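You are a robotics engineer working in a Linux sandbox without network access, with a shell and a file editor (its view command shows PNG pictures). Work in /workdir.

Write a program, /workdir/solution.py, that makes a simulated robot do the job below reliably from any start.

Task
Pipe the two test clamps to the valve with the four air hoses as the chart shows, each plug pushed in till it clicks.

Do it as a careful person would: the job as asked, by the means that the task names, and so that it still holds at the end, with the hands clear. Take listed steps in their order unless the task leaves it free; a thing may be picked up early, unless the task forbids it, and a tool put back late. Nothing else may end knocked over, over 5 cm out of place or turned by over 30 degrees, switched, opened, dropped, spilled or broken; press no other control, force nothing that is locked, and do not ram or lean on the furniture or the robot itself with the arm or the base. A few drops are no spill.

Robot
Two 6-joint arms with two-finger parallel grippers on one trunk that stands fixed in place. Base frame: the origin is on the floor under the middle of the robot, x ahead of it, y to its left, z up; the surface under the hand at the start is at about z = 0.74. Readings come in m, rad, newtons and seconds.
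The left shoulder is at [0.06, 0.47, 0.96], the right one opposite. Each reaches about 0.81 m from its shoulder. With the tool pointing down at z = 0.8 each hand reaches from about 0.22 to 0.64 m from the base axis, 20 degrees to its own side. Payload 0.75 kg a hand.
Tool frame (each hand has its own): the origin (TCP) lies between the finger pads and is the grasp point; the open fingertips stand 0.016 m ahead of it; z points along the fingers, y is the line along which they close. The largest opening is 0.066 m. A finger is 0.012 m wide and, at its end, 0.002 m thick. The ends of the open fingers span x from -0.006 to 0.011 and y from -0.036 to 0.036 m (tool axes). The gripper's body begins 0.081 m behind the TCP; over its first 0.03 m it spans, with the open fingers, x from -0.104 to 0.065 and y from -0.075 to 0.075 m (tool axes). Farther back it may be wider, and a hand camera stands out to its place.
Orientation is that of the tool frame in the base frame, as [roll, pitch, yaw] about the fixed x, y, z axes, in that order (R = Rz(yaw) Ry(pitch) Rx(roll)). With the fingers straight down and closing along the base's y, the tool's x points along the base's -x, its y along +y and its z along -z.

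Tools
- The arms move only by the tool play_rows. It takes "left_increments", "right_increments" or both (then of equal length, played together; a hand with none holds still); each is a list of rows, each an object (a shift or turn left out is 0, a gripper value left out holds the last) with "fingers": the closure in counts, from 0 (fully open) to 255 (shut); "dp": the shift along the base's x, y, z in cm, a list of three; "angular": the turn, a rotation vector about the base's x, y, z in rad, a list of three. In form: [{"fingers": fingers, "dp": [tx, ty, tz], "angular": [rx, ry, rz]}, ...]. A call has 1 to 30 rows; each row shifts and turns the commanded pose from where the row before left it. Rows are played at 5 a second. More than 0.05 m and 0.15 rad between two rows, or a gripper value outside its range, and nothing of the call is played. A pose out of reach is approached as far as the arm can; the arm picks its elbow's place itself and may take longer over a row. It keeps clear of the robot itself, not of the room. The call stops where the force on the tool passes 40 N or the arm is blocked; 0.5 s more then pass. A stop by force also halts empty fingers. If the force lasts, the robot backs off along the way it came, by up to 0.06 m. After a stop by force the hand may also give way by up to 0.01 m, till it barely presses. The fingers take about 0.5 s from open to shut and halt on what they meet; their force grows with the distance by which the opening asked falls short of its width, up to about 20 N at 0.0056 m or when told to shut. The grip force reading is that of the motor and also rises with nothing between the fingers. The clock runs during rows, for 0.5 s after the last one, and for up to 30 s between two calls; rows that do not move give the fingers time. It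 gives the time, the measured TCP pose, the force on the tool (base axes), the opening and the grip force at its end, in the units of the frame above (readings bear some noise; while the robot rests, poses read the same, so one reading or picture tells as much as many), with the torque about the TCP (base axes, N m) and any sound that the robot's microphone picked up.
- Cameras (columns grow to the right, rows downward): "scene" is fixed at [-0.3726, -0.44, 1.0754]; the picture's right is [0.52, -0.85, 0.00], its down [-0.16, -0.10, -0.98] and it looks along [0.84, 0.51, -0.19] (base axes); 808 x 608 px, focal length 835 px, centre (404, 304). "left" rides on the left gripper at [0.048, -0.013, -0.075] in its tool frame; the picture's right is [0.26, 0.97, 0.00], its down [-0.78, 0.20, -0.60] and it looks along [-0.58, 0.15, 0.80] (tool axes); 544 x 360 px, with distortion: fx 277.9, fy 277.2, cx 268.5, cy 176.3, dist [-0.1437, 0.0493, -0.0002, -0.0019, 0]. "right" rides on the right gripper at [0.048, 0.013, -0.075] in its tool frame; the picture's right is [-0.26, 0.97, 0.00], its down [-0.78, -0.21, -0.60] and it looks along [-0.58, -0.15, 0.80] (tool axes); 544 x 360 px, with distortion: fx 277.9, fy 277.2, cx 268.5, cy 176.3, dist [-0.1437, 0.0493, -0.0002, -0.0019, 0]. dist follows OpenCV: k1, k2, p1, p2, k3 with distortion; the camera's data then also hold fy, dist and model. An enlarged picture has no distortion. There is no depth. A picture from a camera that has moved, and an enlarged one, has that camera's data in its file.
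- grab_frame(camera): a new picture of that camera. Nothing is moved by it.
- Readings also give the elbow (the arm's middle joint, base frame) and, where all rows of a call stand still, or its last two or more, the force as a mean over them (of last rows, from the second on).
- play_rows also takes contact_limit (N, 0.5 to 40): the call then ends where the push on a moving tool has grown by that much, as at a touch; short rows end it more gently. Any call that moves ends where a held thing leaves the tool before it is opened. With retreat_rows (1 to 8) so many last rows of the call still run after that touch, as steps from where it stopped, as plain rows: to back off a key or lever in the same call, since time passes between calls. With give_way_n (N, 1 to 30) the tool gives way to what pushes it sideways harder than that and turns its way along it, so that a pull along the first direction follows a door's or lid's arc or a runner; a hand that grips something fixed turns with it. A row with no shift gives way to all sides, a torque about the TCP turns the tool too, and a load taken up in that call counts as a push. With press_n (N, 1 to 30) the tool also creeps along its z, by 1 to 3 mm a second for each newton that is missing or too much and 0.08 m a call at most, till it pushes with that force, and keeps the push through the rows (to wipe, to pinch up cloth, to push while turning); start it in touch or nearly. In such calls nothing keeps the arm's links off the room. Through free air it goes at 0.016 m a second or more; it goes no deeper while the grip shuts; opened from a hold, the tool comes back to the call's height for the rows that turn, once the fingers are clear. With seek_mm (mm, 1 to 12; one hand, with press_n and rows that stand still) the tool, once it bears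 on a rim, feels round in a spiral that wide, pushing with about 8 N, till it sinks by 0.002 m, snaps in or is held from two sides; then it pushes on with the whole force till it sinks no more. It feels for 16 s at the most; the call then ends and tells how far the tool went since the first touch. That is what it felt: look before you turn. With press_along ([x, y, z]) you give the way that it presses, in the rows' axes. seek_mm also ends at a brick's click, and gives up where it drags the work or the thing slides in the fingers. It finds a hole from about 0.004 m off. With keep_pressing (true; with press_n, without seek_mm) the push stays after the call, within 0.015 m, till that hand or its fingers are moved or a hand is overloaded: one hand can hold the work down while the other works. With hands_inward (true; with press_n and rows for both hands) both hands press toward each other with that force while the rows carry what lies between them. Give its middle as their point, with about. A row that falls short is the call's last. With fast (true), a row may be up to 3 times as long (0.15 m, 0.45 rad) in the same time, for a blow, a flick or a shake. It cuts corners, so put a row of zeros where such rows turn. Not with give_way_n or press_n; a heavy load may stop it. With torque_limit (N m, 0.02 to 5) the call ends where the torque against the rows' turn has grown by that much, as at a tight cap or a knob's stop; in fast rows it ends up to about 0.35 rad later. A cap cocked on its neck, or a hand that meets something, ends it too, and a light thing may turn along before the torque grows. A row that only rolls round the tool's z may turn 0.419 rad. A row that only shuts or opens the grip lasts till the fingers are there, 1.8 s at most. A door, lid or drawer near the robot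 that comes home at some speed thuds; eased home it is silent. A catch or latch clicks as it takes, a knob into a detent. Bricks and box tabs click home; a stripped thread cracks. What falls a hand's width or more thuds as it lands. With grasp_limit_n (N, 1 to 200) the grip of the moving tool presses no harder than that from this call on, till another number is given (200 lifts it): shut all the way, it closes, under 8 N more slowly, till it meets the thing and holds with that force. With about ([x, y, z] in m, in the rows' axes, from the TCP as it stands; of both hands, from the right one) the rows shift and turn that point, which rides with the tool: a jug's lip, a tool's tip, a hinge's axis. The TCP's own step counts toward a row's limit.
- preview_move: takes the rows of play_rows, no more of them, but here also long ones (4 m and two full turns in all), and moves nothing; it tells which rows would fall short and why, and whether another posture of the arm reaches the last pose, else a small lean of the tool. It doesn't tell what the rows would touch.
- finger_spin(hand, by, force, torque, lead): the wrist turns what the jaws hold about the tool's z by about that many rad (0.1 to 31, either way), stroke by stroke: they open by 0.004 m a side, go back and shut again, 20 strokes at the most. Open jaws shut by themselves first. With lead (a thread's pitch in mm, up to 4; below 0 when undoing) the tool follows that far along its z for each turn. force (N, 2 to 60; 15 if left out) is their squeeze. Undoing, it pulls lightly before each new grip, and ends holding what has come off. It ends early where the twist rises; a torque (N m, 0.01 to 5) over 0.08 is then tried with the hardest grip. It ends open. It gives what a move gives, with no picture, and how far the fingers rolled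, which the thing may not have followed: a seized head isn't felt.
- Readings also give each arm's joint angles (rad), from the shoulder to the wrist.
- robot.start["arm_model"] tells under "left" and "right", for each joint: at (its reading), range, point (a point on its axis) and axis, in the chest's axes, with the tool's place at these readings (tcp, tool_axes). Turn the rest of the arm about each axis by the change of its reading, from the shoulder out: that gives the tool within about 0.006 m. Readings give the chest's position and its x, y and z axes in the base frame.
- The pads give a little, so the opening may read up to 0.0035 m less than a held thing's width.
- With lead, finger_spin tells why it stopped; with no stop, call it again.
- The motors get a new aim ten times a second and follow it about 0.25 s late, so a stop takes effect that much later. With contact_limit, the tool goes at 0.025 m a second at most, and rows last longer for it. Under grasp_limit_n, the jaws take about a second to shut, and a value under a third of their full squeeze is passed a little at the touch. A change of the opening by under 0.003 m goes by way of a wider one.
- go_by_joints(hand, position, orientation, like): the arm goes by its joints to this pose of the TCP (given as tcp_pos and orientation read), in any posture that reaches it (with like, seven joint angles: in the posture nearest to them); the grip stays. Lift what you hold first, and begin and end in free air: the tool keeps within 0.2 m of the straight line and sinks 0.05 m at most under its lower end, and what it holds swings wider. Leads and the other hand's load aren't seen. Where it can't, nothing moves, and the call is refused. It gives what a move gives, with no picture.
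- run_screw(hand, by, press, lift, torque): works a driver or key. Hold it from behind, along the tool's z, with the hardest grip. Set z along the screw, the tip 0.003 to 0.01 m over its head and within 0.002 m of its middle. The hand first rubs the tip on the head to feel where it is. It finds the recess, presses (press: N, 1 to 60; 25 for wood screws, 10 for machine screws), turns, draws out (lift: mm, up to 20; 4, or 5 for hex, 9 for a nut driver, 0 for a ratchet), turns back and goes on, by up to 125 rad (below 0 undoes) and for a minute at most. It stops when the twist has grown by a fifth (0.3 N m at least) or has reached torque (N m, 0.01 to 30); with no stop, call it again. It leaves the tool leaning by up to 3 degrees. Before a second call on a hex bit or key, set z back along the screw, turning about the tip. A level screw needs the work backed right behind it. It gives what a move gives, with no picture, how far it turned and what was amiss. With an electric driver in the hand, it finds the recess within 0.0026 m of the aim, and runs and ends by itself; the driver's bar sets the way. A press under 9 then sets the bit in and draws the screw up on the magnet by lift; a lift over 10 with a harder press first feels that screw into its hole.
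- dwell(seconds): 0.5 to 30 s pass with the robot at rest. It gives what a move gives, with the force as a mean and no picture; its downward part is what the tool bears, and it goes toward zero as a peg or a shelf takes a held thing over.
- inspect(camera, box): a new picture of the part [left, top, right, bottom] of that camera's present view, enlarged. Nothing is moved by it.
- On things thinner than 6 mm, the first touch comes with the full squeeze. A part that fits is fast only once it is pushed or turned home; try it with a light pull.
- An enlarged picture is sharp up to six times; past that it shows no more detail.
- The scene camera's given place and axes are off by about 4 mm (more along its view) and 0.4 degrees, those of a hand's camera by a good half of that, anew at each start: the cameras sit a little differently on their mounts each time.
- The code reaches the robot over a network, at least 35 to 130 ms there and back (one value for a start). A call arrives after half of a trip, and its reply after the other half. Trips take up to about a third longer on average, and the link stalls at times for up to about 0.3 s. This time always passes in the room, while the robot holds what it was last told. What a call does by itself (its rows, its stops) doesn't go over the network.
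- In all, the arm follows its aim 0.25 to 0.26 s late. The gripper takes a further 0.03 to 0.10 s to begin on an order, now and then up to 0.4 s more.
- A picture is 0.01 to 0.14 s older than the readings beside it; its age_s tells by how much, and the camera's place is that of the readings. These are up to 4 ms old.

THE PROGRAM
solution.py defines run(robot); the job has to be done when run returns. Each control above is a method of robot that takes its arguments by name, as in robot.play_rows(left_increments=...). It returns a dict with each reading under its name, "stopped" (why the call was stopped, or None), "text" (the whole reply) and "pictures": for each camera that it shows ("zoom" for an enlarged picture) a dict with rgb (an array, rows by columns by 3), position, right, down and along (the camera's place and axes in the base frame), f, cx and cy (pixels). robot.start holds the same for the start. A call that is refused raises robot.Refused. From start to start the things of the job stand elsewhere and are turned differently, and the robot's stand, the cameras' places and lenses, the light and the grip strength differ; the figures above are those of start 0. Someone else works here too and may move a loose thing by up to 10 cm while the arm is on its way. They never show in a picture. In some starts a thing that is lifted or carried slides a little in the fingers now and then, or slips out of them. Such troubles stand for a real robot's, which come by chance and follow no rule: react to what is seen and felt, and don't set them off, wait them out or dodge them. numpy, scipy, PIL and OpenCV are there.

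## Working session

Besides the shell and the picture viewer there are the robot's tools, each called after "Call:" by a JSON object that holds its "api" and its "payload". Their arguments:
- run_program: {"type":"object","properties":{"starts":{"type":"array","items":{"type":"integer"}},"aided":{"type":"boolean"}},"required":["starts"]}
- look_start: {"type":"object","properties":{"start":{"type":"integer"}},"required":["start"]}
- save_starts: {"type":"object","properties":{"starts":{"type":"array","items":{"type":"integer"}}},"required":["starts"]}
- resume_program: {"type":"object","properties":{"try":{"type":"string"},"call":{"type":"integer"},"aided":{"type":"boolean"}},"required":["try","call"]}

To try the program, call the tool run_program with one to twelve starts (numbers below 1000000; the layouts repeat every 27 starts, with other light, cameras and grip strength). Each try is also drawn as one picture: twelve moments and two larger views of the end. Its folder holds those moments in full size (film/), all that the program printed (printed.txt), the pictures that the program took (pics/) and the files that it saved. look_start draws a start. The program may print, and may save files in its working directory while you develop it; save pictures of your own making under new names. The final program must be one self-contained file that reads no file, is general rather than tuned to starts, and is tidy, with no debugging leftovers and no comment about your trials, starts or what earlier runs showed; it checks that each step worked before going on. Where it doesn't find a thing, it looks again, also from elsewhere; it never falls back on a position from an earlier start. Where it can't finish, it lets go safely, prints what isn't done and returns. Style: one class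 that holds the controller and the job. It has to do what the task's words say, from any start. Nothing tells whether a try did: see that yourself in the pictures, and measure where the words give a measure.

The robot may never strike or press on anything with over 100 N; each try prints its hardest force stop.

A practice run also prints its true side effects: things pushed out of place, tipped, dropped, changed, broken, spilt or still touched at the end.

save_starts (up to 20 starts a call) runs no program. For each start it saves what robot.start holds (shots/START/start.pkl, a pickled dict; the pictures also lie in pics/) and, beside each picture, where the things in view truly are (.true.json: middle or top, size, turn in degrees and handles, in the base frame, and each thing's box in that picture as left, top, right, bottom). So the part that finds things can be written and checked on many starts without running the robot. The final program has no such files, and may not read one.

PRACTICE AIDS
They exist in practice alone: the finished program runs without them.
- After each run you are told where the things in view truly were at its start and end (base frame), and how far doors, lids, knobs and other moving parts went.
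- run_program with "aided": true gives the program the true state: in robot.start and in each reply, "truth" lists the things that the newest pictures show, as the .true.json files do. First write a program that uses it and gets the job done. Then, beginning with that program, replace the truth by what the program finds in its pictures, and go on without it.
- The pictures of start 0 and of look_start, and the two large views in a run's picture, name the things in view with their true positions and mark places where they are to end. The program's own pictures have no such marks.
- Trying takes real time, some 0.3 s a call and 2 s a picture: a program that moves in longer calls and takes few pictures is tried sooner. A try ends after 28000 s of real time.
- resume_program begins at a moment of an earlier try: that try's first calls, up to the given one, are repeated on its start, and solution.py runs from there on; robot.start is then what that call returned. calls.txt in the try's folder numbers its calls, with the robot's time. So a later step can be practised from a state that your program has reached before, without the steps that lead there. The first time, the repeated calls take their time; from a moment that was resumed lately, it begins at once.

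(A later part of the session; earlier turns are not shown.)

```bash
cd /workdir; sed -n 1,660p prog.py
```

```text
"""Pipes the two test clamps to the valve with the four air hoses.

The hand cameras first find the row of ports, which also calibrates the arms. Then, round after
round, they look over the bench, and one hand either moves a hose to where it can be taken or takes
a plug, steers it to its port by sight and pushes till it hears the click.

Lengths are in metres. All places are in the rig's frame: its origin is on the bench under the
middle of the row of ports, x goes into the ports, y to the left and z up. A pose is
[x, y, z, heading, tilt, roll], the angles in degrees; a held plug points along the heading.
"""
from itertools import combinations, product
from types import SimpleNamespace

import cv2
import numpy as np
from scipy import ndimage
from scipy.optimize import least_squares
from scipy.spatial import cKDTree
from scipy.spatial.transform import Rotation

# The chart: each hose's port on the valve and on its clamp, the inner loops first.
CHART = {"black": ("B1", "SILL OPEN"), "red": ("B2", "BELT SHUT"),
         "blue": ("A1", "SILL SHUT"), "green": ("A2", "BELT OPEN")}
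# Hues as seen against the bench: the direction in log-chroma and the strength at which they begin.
HUES = {"red": (3, 0.18), "brass": (-72, 0.06), "green": (-157, 0.08), "blue": (132, 0.17)}

# The rig: its ports, and its blocks as (front, y, half width, height).
PORTS = {name: np.array([0, y, 0.040]) for name, y in [
    ("SILL SHUT", 0.255), ("SILL OPEN", 0.195), ("A1", 0.075), ("B1", 0.025),
    ("A2", -0.025), ("B2", -0.075), ("BELT SHUT", -0.195), ("BELT OPEN", -0.255)]}
ROW = np.array(list(PORTS.values()))
BLOCKS = [(0, 0, 0.1, 0.075), (0.005, 0.05, 0.015, 0.1), (0, 0.225, 0.055, 0.075),
          (0.035, 0.225, 0.035, 0.135), (0.015, 0.15, 0.15, 0.012)]
PORT_RADIUS, PORT_BORE = 0.0097, 0.0053
BENCH_HEIGHT, BENCH_END = 0.74, 0.65
# The robot's own stand: its front in the base frame and its height over the bench.
STAND_FRONT, STAND_HEIGHT = 0.183, 0.1
# The places on the bench that make up a top view, 1 mm apart.
GRID = np.stack(np.meshgrid(np.arange(-0.32, 0.14, 0.001), np.arange(-0.62, 0.62, 0.001),
                            [0.005], indexing="ij"), -1)[:, :, 0].astype(np.float32)

# A plug, from the middle of its sleeve towards its tip: (material, [(length, radius), ...]).
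PLUG = [("other", [(-0.04, 0.0033), (-0.0205, 0.0033)]),
        ("other", [(-0.0205, 0.0037), (-0.011, 0.0055)]),
        ("sleeve", [(-0.011, 0.0066), (-0.0102, 0.0074), (0.0102, 0.0074), (0.011, 0.0068)]),
        ("brass", [(0.011, 0.007), (0.0175, 0.007)]),
        ("brass", [(0.0175, 0.0035), (0.0285, 0.0035), (0.031, 0.0025), (0.032, 0.0005)])]
MATERIALS = ["other", "sleeve", "brass"]
NOSE, SLEEVE_RADIUS = 0.032, 0.0075
# The depth at which a tip is in its port, and how far a fitted plug's middle and end stand out.
ENTERED, SEATED, PLUG_END = 0.004, 0.0145, 0.035
HOSE_RADIUS, HOSE_LENGTH, BEND_RADIUS = 0.0033, 0.465, 0.115

# The arm: the half width of each joint's friction band (rad) and its stiffness (N m/rad).
JOINTS = [0, 1, 3, 4, 5, 6]
PLAY = np.array([0.002, 0.019, 0.008, 0, 0, 0])
STIFFNESS = np.array([140, 320, 290, 76, 220, 200])
MOST_SAG = 0.08
# From the tool back to the wrist, from the shoulder to the wrist, and the wrist's range in degrees.
WRIST, REACH, FULL_REACH, TWIST = 0.2, 0.575, 0.595, 156
FINGERS_DOWN = np.diag([-1.0, 1.0, -1.0])

# The gripper: points on its fingers, body and camera, and the corners of a fingertip (tool frame).
FINGERTIP, FINGER_SLOPE, FULL_OPENING = 0.016, 0.35, 0.066
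GRIPPER = np.array(
    [(x * (0.006 + FINGER_SLOPE * d), y * (0.0145 + 0.42 * d), FINGERTIP - d)
     for d in np.arange(0.004, 0.09, 0.008) for x in (-1, 0, 1) for y in (-1, 1)]
    + [(x * (0.035 - abs(y) / 5), y, -0.08) for x in np.linspace(-1, 1, 5) for y in np.linspace(-0.075, 0.075, 11)]
    + [(x, y, z) for x, z in ((0.075, -0.07), (-0.06, -0.1), (-0.104, -0.1)) for y in (-0.02, 0, 0.02)])
FINGER_END = np.array([(0.002 + x * (0.006 + 0.24 * d), y * (0.002 + 0.38 * d), FINGERTIP - d)
                       for d in (0, 0.012) for x in (-1, 1) for y in (0, 1)])
TILT = 25

# Poses of the left hand (mirrored for the right one) for looking.
BARE_VIEWS = np.array([[-0.14, 0.48, 0.2, 0, 0, 0], [-0.08, 0.42, 0.2, 0, 0, 0]])
ROW_VIEW = np.array([-0.22, 0.10, 0.29, -15, 35, 0])
PORT_VIEWS = np.array([[-0.16, 0.26, 0.19, 0, 20, 0], [-0.15, 0.06, 0.15, 0, 20, 0],
                       [-0.16, 0.10, 0.19, 35, 15, 0], [-0.15, 0.30, 0.17, -50, 15, 0]])
WATCH = np.array([-0.09, 0.25, 0.49, 90, -35, -5])
ELSEWHERE = np.array([[0, 0, 0, 0, 0, 0], [0.02, 0.05, 0, 0, 0, 0], [-0.04, -0.03, 0, 0, 0, 0]])
LOOKOUTS = np.array([[-0.26, 0.24, 0.45, 90, -20, 0], [-0.26, 0.2, 0.45, 90, -52, 0],
                     [-0.26, 0.04, 0.44, 90, -52, 0]])
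# Its poses for drawing a hose out, letting it hang and laying it down.
DRAWING = np.array([[-0.1, 0.5, 0.08, 90, 30, 0], [-0.09, 0.6, 0.22, 90, 50, 0], [-0.07, 0.6, 0.38, 90, 62, 0]])
HANGING = np.array([-0.04, 0.45, 0.5, 90, 55, 0])
LAYING = np.array([[-0.03, 0.38, 0.5, -88, 42, 0], [-0.035, 0.32, 0.45, -88, 42, 0],
                   [-0.045, 0.19, 0.36, -88, 35, 0], [-0.055, 0.08, 0.24, -88, 30, 0],
                   [-0.065, 0.01, 0.14, -88, TILT, 0], [-0.075, 0, 0.06, -85, TILT, 0]])
SET_ASIDE = np.array([-0.07, 0, 0.018, -20, TILT, 0])
# The directions from a fitted plug in which its hose is led when it is hauled up over the bench's edge.
HAULING = np.array([[-0.66, 0, 0.75], [-0.09, 0.09, 0.99], [-0.18, 0.49, 0.85], [-0.24, 0.79, 0.56],
                    [-0.3, 0.94, 0.17]])
# The picture rows that are enlarged.
WHOLE, HALVES, HOVER, SLIT = (0, 360), [(0, 205), (155, 360)], (0, 180), (100, 250)
# Where the plug is aimed, push after push, from where the port is seen (to the arm's side, up).
AIMS = np.array([[0, 0, 0], [0, 0, 1.5], [0, -1.2, -0.7], [0, 1.2, -0.7]]) / 1000
ROUNDS, LAYINGS = 30, 4


def turn(vector):
    return Rotation.from_rotvec(vector).as_matrix()


def turn_between(a, b):
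    return Rotation.from_matrix(b @ a.T).as_rotvec()


def tool_axes(pose):
    heading, tilt, roll = np.asarray(pose, float)[..., 3:].T
    angles = np.stack([heading, roll, -tilt], -1)
    return Rotation.from_euler("ZXY", angles, degrees=True).as_matrix() @ FINGERS_DOWN


def shifted(pose, shift):
    return np.concatenate([pose[..., :3] + shift, pose[..., 3:]], -1)


def drawn_back(pose, distance):
    """The pose moved back along the fingers."""
    return shifted(pose, -distance * tool_axes(pose)[..., 2])


def wrap(angle, about=0):
    return (angle - about + 180) % 360 - 180 + about


def along(heading):
    return np.stack([np.cos(np.radians(heading)), np.sin(np.radians(heading))], -1)


def heading_of(vector):
    return np.degrees(np.arctan2(vector[..., 1], vector[..., 0]))


def length(vector):
    return np.linalg.norm(vector, axis=-1)


def sample(image, points):
    """The values of a top-view image at these places."""
    cells = np.rint((points[..., :2] - GRID[0, 0, :2]) * 1000).astype(int)
    cells = np.clip(cells, 0, np.array(image.shape) - 1)
    return image[cells[..., 0], cells[..., 1]]


def blur(image, sigma):
    return cv2.GaussianBlur(image.astype(np.float32), (0, 0), sigma)


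def median(image, size):
    return cv2.medianBlur(np.clip(image * 200 + 128, 0, 255).astype(np.uint8), size) / 200 - 0.64


def shade(tint, name):
    """How clearly (0 to 1) each log-chroma value has the named hue."""
    direction, faint = HUES[name]
    tint = tint * np.exp(-1j * np.radians(direction))
    return np.clip((tint.real - abs(tint.imag) - faint) / 0.24, 0, 1).astype(np.float32)


def greyness(tint):
    """How clearly (0 to 1) each log-chroma value is neutral, unlike a shadow on the bench."""
    tint = blur(tint.real, 1) + 1j * blur(tint.imag, 1)
    return np.clip(1.9 - abs(tint - (-0.04 + 0.12j)) / 0.09, 0, 1)


def disc(size):
    return cv2.getStructuringElement(cv2.MORPH_ELLIPSE, (size, size))


def grown(mask, size):
    return cv2.dilate(mask.astype(np.uint8), disc(size)) > 0


def solid(mask, size, speck=25):
    """The mask with its highlights filled in and its specks left out."""
    mask = cv2.morphologyEx(mask.astype(np.uint8), cv2.MORPH_CLOSE, disc(size))
    _, labels, stats, _ = cv2.connectedComponentsWithStats(mask)
    return (stats[:, cv2.CC_STAT_AREA] > speck)[labels] & (mask > 0)


def under_loop(colour, places):
    """Whether the fitted hose of this colour covers plugs at these places that point away from the middle."""
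    legs = np.array([PORTS[name][1] for name in CHART[colour]])
    ahead = (legs - places[..., 1:2]) * np.sign(legs)
    return (abs(ahead - 0.01) < 0.05).any(-1) | (ahead.prod(-1) < 0) & (places[..., 0] < -0.15)


def project(view, points):
    seen = (points - view.place) @ (view.axes @ view.lens.T)
    return seen[..., :2] / np.maximum(seen[..., 2:], 1e-3)


def rays(view, pixels):
    return np.insert(pixels, 2, 1, axis=-1) @ (view.axes @ np.linalg.inv(view.lens)).T


def unproject(view, pixels, height):
    """Where the lines of sight through these pixels come down to this height."""
    ray = rays(view, pixels)
    return view.place + ray * (height - view.place[2]) / np.minimum(ray[..., 2:], -1e-3)


def past_fingers(view, ray, margin):
    """Which of these lines of sight pass over the fingertips or between the fingers."""
    x, y, z = np.moveaxis(ray @ view.tool, -1, 0)
    eye = view.arm.eye
    half_width = 0.006 + FINGER_SLOPE * (FINGERTIP - eye[2])
    tip = (FINGERTIP - eye[2]) / np.maximum(z, 1e-6)
    enter = (eye[0] - half_width) / np.maximum(-x - FINGER_SLOPE * z, 1e-6)
    leave = np.minimum(tip, (eye[0] + half_width) / np.maximum(FINGER_SLOPE * z - x, 1e-6))
    widest = np.maximum(abs(eye[1] + enter * y), abs(eye[1] + leave * y))
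    return (eye[0] + tip * x > 0.011 + margin) | (widest < view.gap / 2 - margin)


def plug_parts(centre, axis):
    """A plug as convex parts: (material, points)."""
    across = np.cross(axis, [0, 0, 1]) / np.hypot(axis[0], axis[1])
    rim = along(np.arange(0, 360, 15)) @ [across, np.cross(axis, across)]
    return [(material, np.concatenate([centre + s * axis + r * rim for s, r in rings]))
            for material, rings in PLUG]


def plug_axis(layout):
    """The direction of a held plug in the tool's frame."""
    tilt, skew = np.radians(layout[3:5])
    return np.array([-np.cos(tilt), skew, np.sin(tilt)])


def port_parts(centre):
    """A port as convex parts: its brass hexagon and its bore."""
    corners = np.insert(along(np.arange(30, 390, 60)), 0, 0, axis=1)
    return [("brass", centre + PORT_RADIUS * corners), ("other", centre + PORT_BORE * corners - [1e-4, 0, 0])]


def outline(view, parts):
    """Points on the visible borders of the materials, as blends of the parts' points.

    Gives their blends, their outward normals in the picture and their materials.
    """
    pixels = project(view, np.concatenate([points for _, points in parts]))
    firsts = np.cumsum([0] + [len(points) for _, points in parts])
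    drawing = np.zeros(view.light.shape, np.uint8)
    blends, normals = [], []
    for index in np.argsort([-length(points.mean(0) - view.place) for _, points in parts]):
        material, own = MATERIALS.index(parts[index][0]), pixels[firsts[index]:firsts[index + 1]]
        hull = firsts[index] + cv2.convexHull(own.astype(np.float32), returnPoints=False).ravel()
        cv2.fillConvexPoly(drawing, np.rint(pixels[hull]).astype(np.int32), material)
        for a, b in zip(hull, np.roll(hull, -1)):
            side = pixels[b] - pixels[a]
            count = int(length(side) / 2) + 1
            for share, sign in product((np.arange(count) + 0.5) / count, (1, -1)):
                blends.append(np.bincount([a, b], [1 - share, share], len(pixels)))
                normals.append(sign * side[::-1] * [1, -1] / length(side))
    blends, normals = np.array(blends), np.array(normals)
    inside, outside = (ndimage.map_coordinates(drawing, (blends @ pixels + reach * normals).T[::-1], order=0, cval=9)
                       for reach in (-2, 2))
    visible = (inside != outside) & (inside > 0) & (np.maximum(inside, outside) < 9)
    return blends[visible], normals[visible], inside[visible]


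def fit_outline(view, maps, parts_of, x, expected, spread):
    """The parameters, near the expected ones, at which the parts' outlines lie on the materials' edges.

    Also gives the share of the outline that was found.
    """
    def pixels_of(x):
        return project(view, np.concatenate([points for _, points in parts_of(x)]))

    scale = view.lens[0, 0] / length(parts_of(x)[0][1].mean(0) - view.place)
    maps = np.stack([blur(maps[name], 0.7) for name in MATERIALS[1:]])
    for reach in scale * np.geomspace(0.004, 0.0005, 14):
        blends, normals, materials = outline(view, parts_of(x))
        points = blends @ pixels_of(x)
        offsets = np.linspace(-2, 2, 33) * reach
        columns, rows = np.moveaxis(points[:, None] + offsets[:, None] * normals[:, None], -1, 0)
        layers = np.broadcast_to(materials[:, None] - 1, rows.shape)
        profiles = ndimage.map_coordinates(maps, [layers, rows, columns], order=1, mode="nearest")
        drops = np.maximum(-np.gradient(profiles, axis=1), 0) * np.exp(-(offsets / reach) ** 2 / 2)
        misses = drops ** 2 @ offsets / ((drops ** 2).sum(1) + 1e-9)
        trust = np.clip(drops.sum(1) * 3 - 0.3, 0, 1) / (1 + (2 * misses / reach) ** 2)
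        slopes = np.array([((blends @ pixels_of(x + step) - points) * normals).sum(1)
                           for step in np.diag(spread) / 100]) * 100
        weighted = slopes * trust / reach ** 2
        pull = weighted @ misses + (expected - x) / spread
        x = x + spread * np.linalg.solve(weighted @ slopes.T + np.eye(len(x)), pull)
    return x, trust.mean()


class Piping:
    """The controller of both arms, and the job."""

    def __init__(self, robot):
        self.robot = robot
        self.reply = robot.start
        # Until the ports are found, the hands look for them straight ahead.
        self.origin, self.frame = np.array([0.49, 0, BENCH_HEIGHT]), np.eye(3)
        self.arms = [self.make_arm("left", 1), self.make_arm("right", -1)]
        self.arms[1].other, self.arms[0].other = self.arms
        self.sightings = []
        self.edge = -0.3
        self.fitted = set()
        self.tries = dict.fromkeys(CHART, 0)
        self.tried_spots = []
        self.heard, self.popped, self.finished = "", False, False
        self.heights = self.obstacles()

    def obstacles(self, margin=0.004):
        """The height of the rig and its fitted plugs over each place on the bench."""
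        blocks = [(front, side * y, half, height) for front, y, half, height in BLOCKS for side in (1, -1)]
        blocks += [(-0.04, PORTS[name][1], SLEEVE_RADIUS, PORTS[name][2] + SLEEVE_RADIUS) for name in self.fitted]
        return np.max([(height + margin) * (GRID[..., 0] > front - margin) * (abs(GRID[..., 1] - y) < half + margin)
                       for front, y, half, height in blocks], axis=0)
< truncated lines 314-378 >
...    return self.inverse(arm, place, axes, q + arm.offset) - arm.offset

    def pose(self, arm):
        p, R = self.hand(arm, arm.q)
        heading, roll, tilt = Rotation.from_matrix(R @ FINGERS_DOWN).as_euler("ZXY", degrees=True)
        return self.unwound(arm, np.r_[p, heading, -tilt, roll])

    def to_wrist(self, arm, poses):
        """The way from the shoulder to the wrist in these poses."""
        return drawn_back(poses, WRIST)[..., :3] - (arm.points[1] - self.origin) @ self.frame

    def unwound(self, arm, pose):
        """The pose with its heading counted so that the wrist stays within its range."""
        return np.r_[pose[:3], wrap(pose[3], heading_of(self.to_wrist(arm, pose))), pose[4:]]

    def overreach(self, arm, poses):
        """How far the poses lie beyond the arm's reach; a degree of twist counts as 1 mm."""
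        wrist = self.to_wrist(arm, poses)
        twist = abs(wrap(poses[..., 3] - heading_of(wrist)))
        return np.max([length(wrist) - REACH, 0.19 - length(wrist), (twist - TWIST) / 1000], axis=0)

    def within_reach(self, arm, pose):
        wrist, reach = self.to_wrist(arm, pose), np.interp(pose[2], [0.15, 0.4], [FULL_REACH, REACH])
        return shifted(pose, wrist * (min(1, reach / length(wrist)) - 1))

    def collides(self, poses):
        """Whether the gripper would meet the rig, the robot's stand or what is beside the bench."""
        points = poses[..., None, :3] + GRIPPER @ np.swapaxes(tool_axes(poses), -1, -2)
        stand = STAND_HEIGHT * (points[..., 0] < STAND_FRONT - self.origin[0])
        heights = np.maximum(sample(self.heights, points), stand)
        return ((heights > 0) & (points[..., 2] < heights) | (abs(points[..., 1]) > BENCH_END)).any(-1)

    def listen(self, reply):
        sounds = "".join(line for line in reply["text"].splitlines() if "heard" in line)
        self.heard += sounds
        self.popped |= "pop" in sounds
        return reply

    def send(self, arm, rows):
        self.reply = self.listen(self.robot.play_rows(**{arm.name + "_increments": rows}))
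        for each in self.arms:
            self.read(each)
        if self.reply["stopped"]:
            arm.aim = arm.q
            raise RuntimeError(f"the {arm.name} arm was stopped: {self.reply['stopped']}")
        if "out of reach" in self.reply["text"]:
            arm.aim = arm.q + arm.sag
            raise RuntimeError(f"the {arm.name} arm fell short")

    def aim(self, arm, aims):
        """Leads the commanded pose through these joint angles."""
        rows, last = [], self.forward(arm, arm.aim)
        for aim in aims:
            now = self.forward(arm, aim)
            shift, twist = now[0] - last[0], turn_between(last[1], now[1])
            count = int(max(length(shift) / 0.04, length(twist) / 0.14)) + 1
            rows += [{"dp": list(100 * shift / count), "angular": list(twist / count)}] * count
            last = now
        arm.aim = aims[-1]
        for first in range(0, len(rows), 30):
            self.send(arm, rows[first:first + 30])

    def move(self, arm, *goals, pace=0.025, learn=True):
        """Goes through the poses; each joint is led by its friction band and its sag."""
        path = [self.pose(arm)]
        for goal in goals:
            way = self.unwound(arm, goal) - path[-1]
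            count = int(max(length(way[:3]) / pace, abs(way[3:]).max() / (280 * pace))) + 1
            path += list(np.linspace(path[-1], path[-1] + way, count + 1)[1:])
        q = before = arm.q
        lead, aims = np.clip(arm.aim - arm.q - arm.sag, -PLAY, PLAY), []
        for pose in path[1:]:
            step = np.clip(self.joints(arm, self.within_reach(arm, pose), q), *arm.limits) - q
            q = q + step
            lead = lead + (PLAY * np.sign(step) - lead) * np.minimum(abs(step) / 0.001, 1)
            aims.append(q + arm.sag + lead)
        self.aim(arm, aims)
        if learn:
            lag = arm.aim - arm.q
            sag = np.where(abs(arm.q - before) > 0.002, lag - lead, np.clip(arm.sag, lag - PLAY, lag + PLAY))
            if abs(sag).max() < MOST_SAG:
                arm.sag = arm.sag + (sag - arm.sag) * 0.6
            else:
                arm.aim = arm.q + arm.sag + lead

    def advance(self, arm, line, step, learn=True):
        """Steps along a line parallel to x, far enough that neither shoulder nor elbow has to turn back."""
        here = np.r_[self.pose(arm)[0], line[1:]]
        q = self.joints(arm, here, arm.q)
        rates = (self.joints(arm, shifted(here, [0.001, 0, 0]), q) - q) / 0.001
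        ahead = np.clip(((arm.q - q) / rates)[1:3].max(), 0, 0.003)
        self.move(arm, shifted(here, [ahead + step, 0, 0]), learn=learn)

    def press(self, arm, line, force):
        """Presses towards the rig along a line parallel to x."""
        q = self.joints(arm, np.r_[self.pose(arm)[0] + 0.001 * (force > 0), line[1:]], arm.q)
        J, inwards = self.forward(arm, q)[2], np.r_[self.frame[:, 0], 0, 0, 0]
        lead = PLAY * np.clip(np.linalg.solve(J, inwards) * 2, -1, 1) * (force > 0)
        self.aim(arm, [q + arm.sag + lead + force * inwards @ J / STIFFNESS])

    def park(self, arm, variant=0):
        """Lifts the hand clear, to where its camera overlooks this arm's half of the bench."""
        too_far = max(self.origin[0] - 0.47, 0)
        pose = (WATCH + ELSEWHERE[variant % len(ELSEWHERE)] - too_far * np.array([1, 0, 0, 0, 0, 110])) * arm.mirror
        pose[1] -= self.origin[1]
        if arm.gap < 0.06:
            self.set_fingers(arm, FULL_OPENING)
        if length(self.pose(arm)[:3] - pose[:3]) > 0.02:
            self.move(arm, pose, pace=0.035)

    def set_fingers(self, arm, opening):
        self.send(arm, [{"fingers": max(int(round(255 * (1 - opening / FULL_OPENING))), 0)}])

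    def spread_fingers(self, arm, pose):
        """Opens the fingers as wide as they may be at this pose over the bench."""
        self.set_fingers(arm, 0.027 if pose[0] > -0.05 else 0.045)

    # ---- Finding the rig ----

    def picture(self, arm, rows):
        """An enlarged picture from the hand's camera, as log-brightness and log-chroma."""
        half = (rows[1] - rows[0]) * 272 // 360
        box = [272 - half, rows[0], 272 + half, rows[1]]
        data = self.listen(self.robot.inspect(camera=arm.name, box=box))["pictures"]["zoom"]
        tool = np.c_[data["right"], data["down"], data["along"]] @ arm.eye_axes.T
        tool = Rotation.from_matrix(tool).as_matrix()
        red, green, blue = np.moveaxis(np.log(blur(data["rgb"], 0.6) + 10), -1, 0)
        return self.locate(SimpleNamespace(
            arm=arm, gap=arm.gap, q=self.inverse(arm, data["position"] - tool @ arm.mount, tool, arm.q),
            light=(red + green + blue) / 3, tint=red - green + 1j * (blue - green) - arm.bench,
            lens=np.array([[data["f"], 0, data["cx"]], [0, data["f"], data["cy"]], [0, 0, 1]])))

    def locate(self, view):
        """Places the camera of a picture by the present calibration."""
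        view.tcp, view.tool = self.hand(view.arm, view.q)
        view.place, view.axes = view.tcp + view.tool @ view.arm.eye, view.tool @ view.arm.eye_axes
        return view

    def find_fingertips(self, arm):
        """Corrects the camera's place on the hand by where it sees the fingertips against the bare bench."""
        def parts(x):
            end = FINGER_END + [0, view.gap / 2, 0]
            return [("sleeve", view.tcp + (x + end * [1, side, 1]) @ view.tool.T) for side in (1, -1)]

        self.set_fingers(arm, 0.045)
        for pose in BARE_VIEWS:
            self.move(arm, pose * arm.mirror, pace=0.035)
            view = self.picture(arm, HOVER)
            dark = np.clip((np.percentile(view.light, 80) - view.light - 0.3) / 1.2, 0, 1)
            x, found = fit_outline(view, {"sleeve": dark, "brass": 0 * dark}, parts, np.zeros(3), 0, np.full(3, 0.004))
            if found > 0.25:
                arm.eye = arm.eye - x
                break

    @staticmethod
    def brass_spots(view):
        """The pixels at the middle of all things of about a port's size that are brassier than their surroundings."""
        around = median(view.tint.real, 31) + 1j * median(view.tint.imag, 31)
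        brass = ndimage.binary_fill_holes(solid(shade(view.tint - around, "brass") > 0.2, 5, 6))
        _, _, stats, pixels = cv2.connectedComponentsWithStats(brass.astype(np.uint8))
        distance = length(unproject(view, pixels, ROW[0, 2]) - view.place)
        size = np.sqrt(stats[:, cv2.CC_STAT_AREA]) * distance / view.lens[0, 0]
        return pixels[(size > 0.004) & (size < 0.022) & (distance < 0.8)]

    def match_row(self, view):
        """Picks out the row of ports by its spacing."""
        pixels = self.brass_spots(view)
        spots, row = unproject(view, pixels, ROW[0, 2]) @ [1, 1j, 0], ROW @ [1, 1j, 0]
        best, match = 5.2, None
        for first, second, (a, b) in product(spots, spots, combinations(row, 2)):
            scale = (second - first) / (b - a)
            if abs(scale - 1) < 0.4:
                misses = abs(first + scale * (row[:, None] - a) - spots) / 0.012
                score = np.maximum(1 - misses.min(1) ** 2, 0).sum()
                if score > best:
                    hit = misses.min(1) < 1
                    best, match = score, (view, ROW[hit], pixels[misses.argmin(1)[hit]])
        return match

    def match_near(self, view):
        """Pairs each port with the brass spot where it is expected."""
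        pixels = self.brass_spots(view)
        misses = length(unproject(view, pixels, ROW[0, 2]) - ROW[:, None])
        clear = past_fingers(view, ROW - view.place, 0.002)
        inside = (abs(project(view, ROW) / view.light.shape[::-1] - 0.5) < 0.475).all(1)
        hit = ((misses < 0.02).sum(1) == 1) & clear & inside
        return (view, ROW[hit], pixels[misses[hit].argmin(1)]) if hit.any() else None

    def calibrate(self):
        """Fits the rig's place and the offsets of the joint readings to all sightings of ports."""
        def misfit(x):
            self.origin, self.frame = x[:3].copy(), turn([0, 0, x[3]])
            for arm, offset in zip(self.arms, x[4:].reshape(2, 6)):
                arm.offset = offset.copy()
            misses = [(project(self.locate(view), places) - pixels).ravel() / view.lens[0, 0] / 0.008
                      for view, places, pixels in self.sightings]
            return np.concatenate(misses + [x[4:] / 0.03, [(x[2] - BENCH_HEIGHT) / 0.002]])

        yaw = np.radians(heading_of(self.frame[:, 0]))
        start = np.r_[self.origin, yaw, self.arms[0].offset, self.arms[1].offset]
        misfit(least_squares(misfit, start, loss="soft_l1", f_scale=2, x_scale=0.02).x)

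    def balance_white(self, view):
        """Notes the bench's colour as this camera shows it, unless the bench is overexposed."""
        seen, flat = self.visible(view)
        seen &= GRID[..., 0] > -0.2
        if np.median(flat(view.light)[seen]) < np.log(240):
            view.arm.bench += np.median(flat(view.tint.real)[seen]) + 1j * np.median(flat(view.tint.imag)[seen])

    def find_edge(self, view):
        """The x of the bench's front edge, where the picture turns dark."""
        seen, flat = self.visible(self.locate(view))
        light = np.ma.median(np.ma.array(flat(view.light), mask=~seen), axis=1)
        x = GRID[5:-5, 0, 0]
        drops = np.ma.filled(light[10:] - light[:-10], 0) * (x < -0.15)
        if drops.max() < 0.15:
            raise RuntimeError(f"the {view.arm.name} camera does not find the bench's edge")
        return x[drops >= 0.8 * drops.max()].max()

    def find_rig(self, variant):
        """Finds the ports from several sides with each hand, and the bench's edge."""
        from_above = []
        for arm in self.arms:
            self.find_fingertips(arm)
            self.park(arm, variant)
            from_above.append(self.picture(arm, WHOLE))
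            self.balance_white(from_above[-1])
            for tilt in (0, -8, 8, -16, 16):
                self.move(arm, (ROW_VIEW + ELSEWHERE[variant] + [0, 0, 0, 0, tilt, 0]) * arm.mirror)
                match = self.match_row(self.picture(arm, WHOLE))
                if match:
                    break
            else:
                raise RuntimeError(f"the {arm.name} camera does not find the ports")
            self.sightings.append(match)
            self.calibrate()
            for pose in PORT_VIEWS:
                self.move(arm, pose * arm.mirror)
                match = self.match_near(self.picture(arm, WHOLE))
                if match:
                    self.sightings.append(match)
                    self.calibrate()
            self.park(arm)
        self.edge = np.mean([self.find_edge(view) for view in from_above])

    # ---- Finding the hoses ----

    def visible(self, view):
        """What of the bench the picture shows, and a function that turns a picture into a top view."""
        pixels = project(view, GRID).astype(np.float32)

        def flat(image):
            return cv2.remap(image.astype(np.float32), pixels, None, cv2.INTER_LINEAR)

        seen = (flat(np.ones(view.light.shape)) > 0.99) & (GRID[..., 0] > self.edge)
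        ray = GRID[seen] - view.place
        clear = past_fingers(view, ray, 0.003) & (length(ray) < 0.73)
        for height in (0.005, 0.025, 0.045, 0.075, 0.1, 0.135):
            if height < view.place[2]:
                clear &= sample(self.heights, view.place + ray * (view.place[2] - height) / -ray[:, 2:]) < height
        seen[seen] = clear
        return seen, flat

    def top_view(self, view):
        """Adds to a picture what of the bench it shows, and a mask of each material on it."""
        view.seen, flat = self.visible(view)
        view.masks = {name: solid(view.seen & (flat(shade(view.tint, name)) > 0.3), 3) for name in HUES}
        view.masks["brass"] = solid(view.seen & (flat(shade(view.tint, "brass")) > 0.15), 5, 12)
        coloured = ndimage.binary_dilation(np.any(list(view.masks.values()), axis=0))
        light = flat(view.light)
        dark = cv2.morphologyEx(light * view.seen, cv2.MORPH_CLOSE, disc(33)) - light > 0.5
        view.masks["black"] = solid(view.seen & ~coloured & dark & (flat(greyness(view.tint)) > 0.5), 7)
        view.plugs = [plug for colour in CHART for plug in self.find_plugs(view.masks, colour)]
        for plug in view.plugs:
            forwards, sideways = ((GRID[..., :2] - plug.place[:2]) @ along(plug.heading + angle) for angle in (0, 90))
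            ferrule = (abs(forwards + 0.016) < 0.009) & (abs(sideways) < 0.006)
            view.masks["black"] = solid(view.masks["black"] & ~ferrule, 1)
            view.masks[plug.colour] |= ferrule & (abs(sideways) < 0.004)
        return view

    def survey(self, views):
        """The masks and plugs on the bench, each place taken from the picture that shows most around it."""
        views = [self.top_view(view) for view in views]
```

```bash
cd /workdir; sed -n 660,1010p prog.py
```

```text
        views = [self.top_view(view) for view in views]
        margins = [cv2.distanceTransform(view.seen.astype(np.uint8), cv2.DIST_L2, 3) for view in views]
        source = np.argmax(margins, axis=0)
        masks = {name: np.choose(source, [view.masks[name] for view in views]) for name in views[0].masks}
        found = [(sample(margin, plug.place), plug) for view, margin in zip(views, margins) for plug in view.plugs]
        plugs = []
        for _, plug in sorted(found, key=lambda pair: -pair[0]):
            if all(other.colour != plug.colour or length(plug.place - other.place) > 0.035 for other in plugs):
                plugs.append(plug)
        return SimpleNamespace(views=views, masks=masks, plugs=sorted(plugs, key=lambda plug: -plug.score))

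    @staticmethod
    def find_plugs(masks, colour):
        """Sleeves of this colour with brass at one end, beyond which the hose does not go on."""
        sleeves = blur(masks[colour], 4.5)
        peaks = (sleeves > 0.62) & (sleeves == cv2.dilate(sleeves, np.ones((21, 21))))
        headings = np.arange(-180, 180, 4)
        axes = np.stack([along(headings), along(headings + 90)], 1)
        nudges = np.array(list(product(range(-6, 7, 2), repeat=2))) / 1000
        plugs = []
        for peak in GRID[peaks][:, :2]:
            def share(image, lengths, widths):
                points = np.array(list(product(lengths, widths))) / 1000 @ axes
                return sample(image, peak + nudges[:, None, None] + points).mean(-1)

            sleeve = share(masks[colour], (-9, -5, 0, 5, 9), (-5, -2, 2, 5))
            brass = share(masks["brass"], (13, 16, 19, 22, 25, 28), (-2, 0, 2))
            flanks = share(masks[colour], (-18, -8, 0, 8), (-10, 10))
            hose = share(masks[colour], (-23, -26, -29, -32), (-1, 1))
            onwards = share(masks[colour], (24, 28, 32), range(-12, 13, 3))
            score = sleeve + brass + (hose - flanks) / 2 - 2 * onwards
            best = np.unravel_index(score.argmax(), score.shape)
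            if sleeve[best] > 0.55 and brass[best] > 0.25 and score[best] > 1.4:
                plugs.append(SimpleNamespace(colour=colour, place=np.r_[peak + nudges[best[0]], SLEEVE_RADIUS],
                                             heading=headings[best[1]], radius=SLEEVE_RADIUS, score=score[best]))
        return plugs

    def scene(self, bench, colour):
        """The loose plugs and straight bits of one hose, and the clutter around them."""
        own, anchors = bench.masks[colour], [port - [PLUG_END, 0, 0] for port in self.ports_fitted(colour)]
        others = np.any([mask for name, mask in bench.masks.items() if name != colour], axis=0)
        plugs = [plug for plug in bench.plugs if plug.colour == colour][:2 - len(anchors)]
        hoses = np.any([bench.masks[name] for name in CHART if name != colour], axis=0)
        hoses, nose = hoses & ~grown(bench.masks["brass"], 3), np.arange(0.012, 0.04, 0.002)
        for plug in plugs:
            crossed = sample(hoses, plug.place[:2] + nose[:, None] * along(plug.heading))
            plug.covered = (0.047 - nose[crossed]).max(initial=0)
        bits, points = [], GRID[own][:, :2]
        tree = cKDTree(points)
        for seed in points[np.unique(np.rint(points / 0.012), axis=0, return_index=True)[1]]:
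            centre = points[tree.query_ball_point(seed, 0.012)].mean(0)
            near = points[tree.query_ball_point(centre, 0.012)]
            if (len(near) > 60 and all(length(centre - plug.place[:2]) > 0.032 for plug in plugs)
                    and all(length(centre - anchor[:2]) > 0.15 for anchor in anchors)):
                spread, directions = np.linalg.eigh(np.cov(near.T))
                if spread[0] < 0.003 ** 2 and spread[1] > 0.0055 ** 2:
                    bits.append(SimpleNamespace(place=np.r_[near.mean(0), HOSE_RADIUS],
                                                heading=heading_of(directions[:, 1]), radius=HOSE_RADIUS, covered=0))
        return SimpleNamespace(colour=colour, arm=self.arm_for(colour), anchors=anchors, plugs=plugs, bits=bits,
                               own=own, others=others)

    def overview(self, variant):
        """The whole bench as both hands see it from above."""
        for arm in self.arms:
            self.park(arm, variant)
        views = [self.picture(arm, rows) for arm in self.arms for rows in HALVES]
        if self.popped:
            self.fitted = {name for colour in CHART for name in CHART[colour]
                           if name in self.fitted and self.shows_plug(views, colour, name)}
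            self.heights, self.popped = self.obstacles(), False
        return self.survey(views)

    def shows_plug(self, views, colour, name):
        """Whether a picture shows a sleeve of this colour at the port."""
        patch = np.array(list(product((-3, 0, 3), (-3, 0, 3), [0]))) / 1000
        points = PORTS[name] - [SEATED, 0, 0] + patch * [2, 1, 0] + patch[:, None]
        return any(ndimage.map_coordinates(self.material_maps(view, colour)["sleeve"], project(view, points).T[::-1],
                                           order=1).mean(0).max() > 0.33 for view in views)

    def ports_fitted(self, colour):
        return [PORTS[name] for name in CHART[colour] if name in self.fitted]

    def legs(self):
        """The y at which each fitted hose leaves the rig."""
        return np.array([PORTS[name][1] for name in self.fitted])

    def arm_for(self, colour):
        return self.arms[int(PORTS[CHART[colour][1]][1] < 0)]

    @staticmethod
    def lying_over(bench, colour):
        """The other hoses that fill a gap in this one in some picture."""
        upper = set()
        for view in bench.views:
            labels, count = ndimage.label(view.masks[colour], np.ones((3, 3)))
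            ferrules = grown(blur(view.masks[colour], 4.5) > 0.62, 25)
            covers = {other: grown(solid(view.masks[other], 1, 100), 5 if other == "black" else 3)
                      for other in CHART if other != colour}
            for a, b in combinations([np.argwhere(labels == index + 1) for index in range(count)], 2):
                distances, nearest = cKDTree(a).query(b)
                end = distances.argmin()
                gap = tuple(np.rint(np.linspace(b[end], a[nearest[end]], 11)).astype(int).T)
                share, other = max((cover[gap].mean(), other) for other, cover in covers.items())
                if distances[end] < 70 and share > max(view.seen[gap].mean() / 2, 0.3) and not ferrules[gap].all():
                    upper.add(other)
        return upper

    @staticmethod
    def loose_end(scene):
        """Where the loose plug nearest to its arm lies, or would lie if the hose went on straight."""
        ends = [plug.place for plug in scene.plugs]
        known = scene.anchors + ends
        if len(known) < 2 and scene.bits:
            start = known[0] if known else min((bit.place for bit in scene.bits), key=lambda p: scene.arm.side * p[1])
            last = max(scene.bits, key=lambda bit: length(bit.place - start))
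            way, onwards = (last.place - start)[:2], along(last.heading)
            hidden = max(HOSE_LENGTH - length(way), 0.03)
            ends.append(last.place + np.r_[hidden * onwards * np.sign(onwards @ way), 0])
        return max(ends, key=lambda end: scene.arm.side * end[1] - max(-0.25 - end[0], 0) * 9, default=None)

    @staticmethod
    def material_maps(view, colour):
        if colour == "black":
            sleeve = np.clip((np.percentile(view.light, 90) - view.light - 0.4) / 1.0, 0, 1)
            sleeve = sleeve * greyness(view.tint)
        else:
            sleeve = shade(view.tint, colour)
        return {"sleeve": sleeve, "brass": shade(view.tint, "brass")}

    def measure_lying(self, view, plug):
        """Refines the place and heading of a plug from close by; its size tells whether it rests above the bench."""
        def centre(x):
            return np.r_[x[:2], SLEEVE_RADIUS] + x[3] * upwards / upwards[2]

        def parts(x):
            return plug_parts(centre(x), np.r_[along(x[2]), 0])

        upwards, maps = view.place - plug.place, self.material_maps(view, plug.colour)
        start = np.r_[plug.place[:2] - 0.006 * along(plug.heading), plug.heading, 0]
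        for rise in (0.015, 1e-4):
            x, found = fit_outline(view, maps, parts, start, start, np.array([0.005, 0.005, 8, rise]))
            if x[3] > 0.006 and found > 0.25:
                break
        plug.place, plug.heading = centre(x), x[2]

    # ---- Picking up and towing ----

    def grips(self, arm, scene, spots, to_insert, slack=0):
        """All ways for this arm to take hold at these spots, the best first."""
        grips, things = [], scene.own | scene.others
        for spot in spots:
            if to_insert:
                ways = product([0], [TILT], [0, -8, 8, -15, 15] + [-22, 22] * (slack > 0))
            elif spot.radius == SLEEVE_RADIUS:
                ways = product([0, 180], [0, TILT, -20], [0, -10, 10, -18, 18, -25, 25])
            else:
                ways = product([0, 180], [0, TILT, -20], [0, -10, 10])
            ways = np.array(list(ways))
            forward, sideways = along(spot.heading), along(spot.heading + 90)
            beyond = np.arange(0.003, 0.0135, 0.001)
            offsets = np.multiply.outer([1, -1], spot.radius + beyond)[..., None, None] * sideways
            taken = sample(things, spot.place[:2] + offsets + np.linspace(-0.008, 0.008, 9)[:, None] * forward)
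            room = np.where(taken.mean(-1) > 0.2, beyond, beyond[-1]).min(-1)
            fingers = spot.radius + np.minimum(room / 2 - 0.0017, 0.005)
            crowding = np.clip((0.009 - room) / 0.006, 0, 1).sum() * (5.5 if to_insert else 3)

            poses = np.c_[np.zeros((len(ways), 3)), ways + [spot.heading, 0, 0]]
            axes = tool_axes(poses)
            height = spot.place[2] - spot.radius + (abs(axes[:, 2]) @ [0.006, fingers.mean(), FINGERTIP])
            depth = (spot.place[2] - height - 0.002 * axes[:, 2, 0]) / axes[:, 2, 2]
            poses[:, :3] = spot.place - 0.002 * axes[:, :, 0] - depth[:, None] * axes[:, :, 2]
            poses[:, :2] += sideways * (fingers[0] - fingers[1]) / 2
            possible = self.overreach(arm, poses) < slack
            possible &= ~self.collides(poses) & ~self.collides(drawn_back(poses, 0.05))
            costs = crowding + (ways[:, 2] / 15) ** 2 + (spot.radius == HOSE_RADIUS) * (1 + abs(ways[:, 1]) / 40)
            stems = poses[:, 1] + (0.03 - poses[:, 2]) * axes[:, 1, 2] / axes[:, 2, 2]
            costs += 3 * (spot.place[0] > -0.14) * (abs(stems[:, None] - self.legs()) < 0.016).any(1)
            for pose, cost in zip(poses[possible], costs[possible]):
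                grips.append(SimpleNamespace(arm=arm, spot=spot, pose=pose, opening=fingers.sum(), cost=cost,
                                             to_insert=to_insert))
        return sorted(grips, key=lambda grip: grip.cost)

    def look_closely(self, grip, colour):
        """The grip as it has to be, seen from just above it."""
        view = self.picture(grip.arm, HOVER)
        scene = self.scene(self.survey([view]), colour)
        spots = scene.plugs if grip.spot.radius == SLEEVE_RADIUS else scene.bits
        spots = [spot for spot in spots if length(spot.place - grip.spot.place) < 0.04]
        if grip.spot.radius == SLEEVE_RADIUS:
            for plug in spots:
                self.measure_lying(view, plug)
        grips = [other for other in self.grips(grip.arm, scene, spots, grip.to_insert, 0.004)
                 if abs(wrap(other.pose[3] - grip.pose[3])) < 60]
        return min(grips, default=None, key=lambda other: other.cost + length(other.pose[4:] - grip.pose[4:]) / 8
                   + length(other.spot.place - grip.spot.place) / 0.01)

    def home_in(self, grip, colour):
        """Hovers over the spot, and looks again till the grip is as planned."""
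        arm, misses = grip.arm, 0
        self.move(arm, drawn_back(grip.pose, 0.13), pace=0.035)
        self.spread_fingers(arm, grip.pose)
        for tolerance in (12, 12, 16, 20):
            aside = shifted(grip.pose, np.r_[0.01 * misses * along(grip.pose[3]), 0])
            self.move(arm, drawn_back(aside, 0.05 + 0.01 * misses))
            seen = self.look_closely(grip, colour)
            if not seen:
                misses += 1
            elif (length(seen.pose[:3] - grip.pose[:3]) < 0.014
                  and abs(wrap(seen.pose[3:] - grip.pose[3:])).max() < tolerance):
                return seen
            if misses > 2:
                break
            grip = seen or grip
        raise RuntimeError(f"no hold on the {colour} hose where it was seen")

    def touch_down(self, arm, pose, on_bench):
        """Comes down along the fingers in short steps till their tips touch the bench.

        A hand that leans sideways keeps pressing, so that it sinks while the fingers shut.
        """
        forces = []
        for distance in [0.036, 0.026, 0.018, 0.012, 0.008, 0.005, 0.002, -0.001] + [-0.004, -0.007] * on_bench:
            sag = arm.sag
            self.move(arm, drawn_back(pose, distance))
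            forces.append(arm.force[2])
            if distance < 0.015 and forces[-1] > np.median(forces[1:4]) + 7:
                arm.sag = sag
                if abs(pose[5]) < 12:
                    self.move(arm, drawn_back(self.pose(arm), 0.001))
                return

    def grasp(self, grip, colour):
        """Comes down over the spot till the fingertips touch the bench, and shuts the fingers."""
        arm = grip.arm
        self.tried_spots.append(grip.spot.place)
        grip = self.home_in(grip, colour)
        self.set_fingers(arm, grip.opening)
        self.touch_down(arm, grip.pose, bool(grip.spot.place[2] < 0.01))
        self.set_fingers(arm, 0)
        self.check_hold(arm, grip.spot.radius)
        arm.put_down = drawn_back(self.pose(arm), 0.003)
        self.tried_spots.pop()
        return grip

    def take(self, grip, colour):
        """Grasps a spot and lifts it, a plug first backwards from under what covers its nose."""
        arm, spot = grip.arm, self.grasp(grip, colour).spot
        clear = shifted(self.pose(arm), np.r_[-spot.covered * along(spot.heading), 0])
        self.move(arm, shifted(clear, [0, 0, 0.008]), shifted(clear, [0, 0, 0.04]))
        self.check_hold(arm, spot.radius)

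    @staticmethod
    def check_hold(arm, radius):
        least = 0.0115 if radius == SLEEVE_RADIUS else 0.0005
        if not least < arm.gap < 2 * radius + 0.001:
            raise RuntimeError(f"the {arm.name} fingers do not hold what they should")

    def pin(self, scene, arm, *poses):
        """Has the other hand hold back a hose that lies over this one, well clear of these poses."""
        def clear(grip):
            return not sample(beside, grip.spot.place) and all(
                (pose[1] - grip.pose[1]) * arm.side > 0.12
                and length((drawn_back(pose, depth) - drawn_back(grip.pose, depth))[:2]) > 0.23
                for pose in poses for depth in (WRIST / 2, WRIST))

        beside = grown(scene.own, 21)
        grips = [(grip.cost + 2 * self.failures_at(grip.spot) + 8 * grip.pose[1] * arm.side, grip, upper.colour)
                 for upper in scene.covers for grip in self.grips(arm.other, upper, upper.plugs + upper.bits, False)
                 if clear(grip)]
        if grips:
            self.grasp(*min(grips, key=lambda option: option[0])[1:])

    def unpin(self, arm):
        if arm.other.put_down is not None:
            self.let_go(arm.other)
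            self.park(arm.other)

    @staticmethod
    def over_bench(pose):
        """The nearest pose in which a hand can turn freely in front of the rig."""
        return np.r_[min(pose[0], -0.09), pose[1], max(pose[2], 0.075), pose[3:]]

    def let_go(self, arm):
        """Eases the fingers open, and spreads them once they are clear, so that no hose stays caught."""
        self.set_fingers(arm, max(arm.gap, 0.004) + 0.01)
        arm.put_down = None
        self.move(arm, drawn_back(self.pose(arm), 0.03))
        self.spread_fingers(arm, self.pose(arm))
        self.move(arm, drawn_back(self.pose(arm), 0.1))

    def plan_shift(self, scene, end):
        """The grip and goal that leave the end of the hose best placed for the arm that fits it.

        Also gives whether the hand then faces away from that end.
        """
        def beyond(values, limit):
            return 100 * np.maximum(values - limit, 0)

        arm, side, legs = scene.arm, scene.arm.side, self.legs()
        nearest = max(self.edge + 0.08, STAND_FRONT + 0.117 - self.origin[0])
        goals = np.array(list(product(np.arange(-0.06, nearest - 0.04, -0.02), np.arange(-0.15, 0.56, 0.02) * side,
                                      np.array([65, 90, 115]) * side)))
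        places, headings, ones = goals[:, :2], goals[:, 2], np.ones(len(goals))
        clearance = cv2.distanceTransform((~scene.others).astype(np.uint8), cv2.DIST_L2, 5) / 1000
        spots = [spot for spot in scene.plugs + scene.bits if length(spot.place - end) < 0.3]
        best = (np.inf, None, None)
        for grip in [grip for each in self.arms for grip in self.grips(each, scene, spots, False)]:
            spot, trail = grip.spot, length(end - grip.spot.place)
            ahead = along(spot.heading) @ (end - spot.place)[:2]
            forwards = spot.heading + 180 * (ahead < 0)
            swing, way = wrap(headings - forwards), places - spot.place[:2]
            turned = self.unwound(grip.arm, grip.pose)[3] + swing
            landing = places + trail * along(headings)
            picks = np.c_[landing, 0.016 * ones, headings, TILT * ones, 0 * ones]
            drops = np.c_[places, (grip.pose[2] + 0.004) * ones, turned, grip.pose[4] * ones, 0 * ones]
            cost = (grip.cost + (grip.arm is not arm) + 12 * trail + 20 * (trail - abs(ahead))
                    + 4 * length(way) + abs(swing) / 60 + 2 * self.failures_at(spot)
                    + beyond(self.overreach(arm, picks), -0.03) + beyond(-length(landing - end[:2]), -0.04)
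                    + beyond(landing[:, 0], -0.07) / 3 + beyond(-landing[:, 0], -nearest) / 2
                    + beyond(-sample(clearance, landing), -0.03) + beyond(-sample(clearance, places), -0.02) / 2)
            cost += 4 * sum(under_loop(colour, landing) for colour in CHART if colour != scene.colour)
            crossed = (legs - spot.place[1]) * (landing[:, 1:] - legs) > 0
            in_the_air = np.interp(places[:, :1], [-0.16, -0.06], [0, 0.15])
            cost += (crossed * beyond(in_the_air, abs(landing[:, 1:] - legs))).max(1, initial=0)
            if ((legs - spot.place[1]) * (end[1] + 0.03 * along(forwards)[1] - legs) > 0).any():
                cost += beyond(way @ along(forwards), -0.06)
            possible = self.overreach(grip.arm, drops) < 0
            possible &= abs(turned - heading_of(self.to_wrist(grip.arm, drops))) < TWIST
            if scene.anchors:
                possible &= length(drops[:, :3] - scene.anchors[0]) < self.leash(scene, spot, end)
                cost += 150 * trail * length(places - self.at_ease(scene, HOSE_LENGTH - trail))
            else:
                rear = places - min(HOSE_LENGTH - trail, 0.12 + trail) * along(headings)
                cost += beyond(-way @ along(forwards), 0) / 8 + beyond(-rear[:, 0], -nearest)
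            better = np.flatnonzero(possible & (cost < best[0]))
            for choice in better[np.argsort(cost[better])]:
                if not self.collides(drops[choice]):
                    best = (cost[choice], grip, drops[choice], abs(wrap(grip.pose[3] - forwards)) > 90)
                    break
        if best[1] is None:
            raise RuntimeError(f"the {scene.colour} hose offers no hold")
        return best[1:]

    def failures_at(self, spot):
        return sum(length(spot.place - tried) < 0.025 for tried in self.tried_spots)

    @staticmethod
    def at_ease(scene, distance):
        """Where a hose that curves outwards from its fitted plug lies at this distance along it."""
        bend = min(distance / BEND_RADIUS, np.radians(105))
        way = BEND_RADIUS * np.array([-np.sin(bend), 1 - np.cos(bend)]) + (distance - BEND_RADIUS * bend) * along(75)
```

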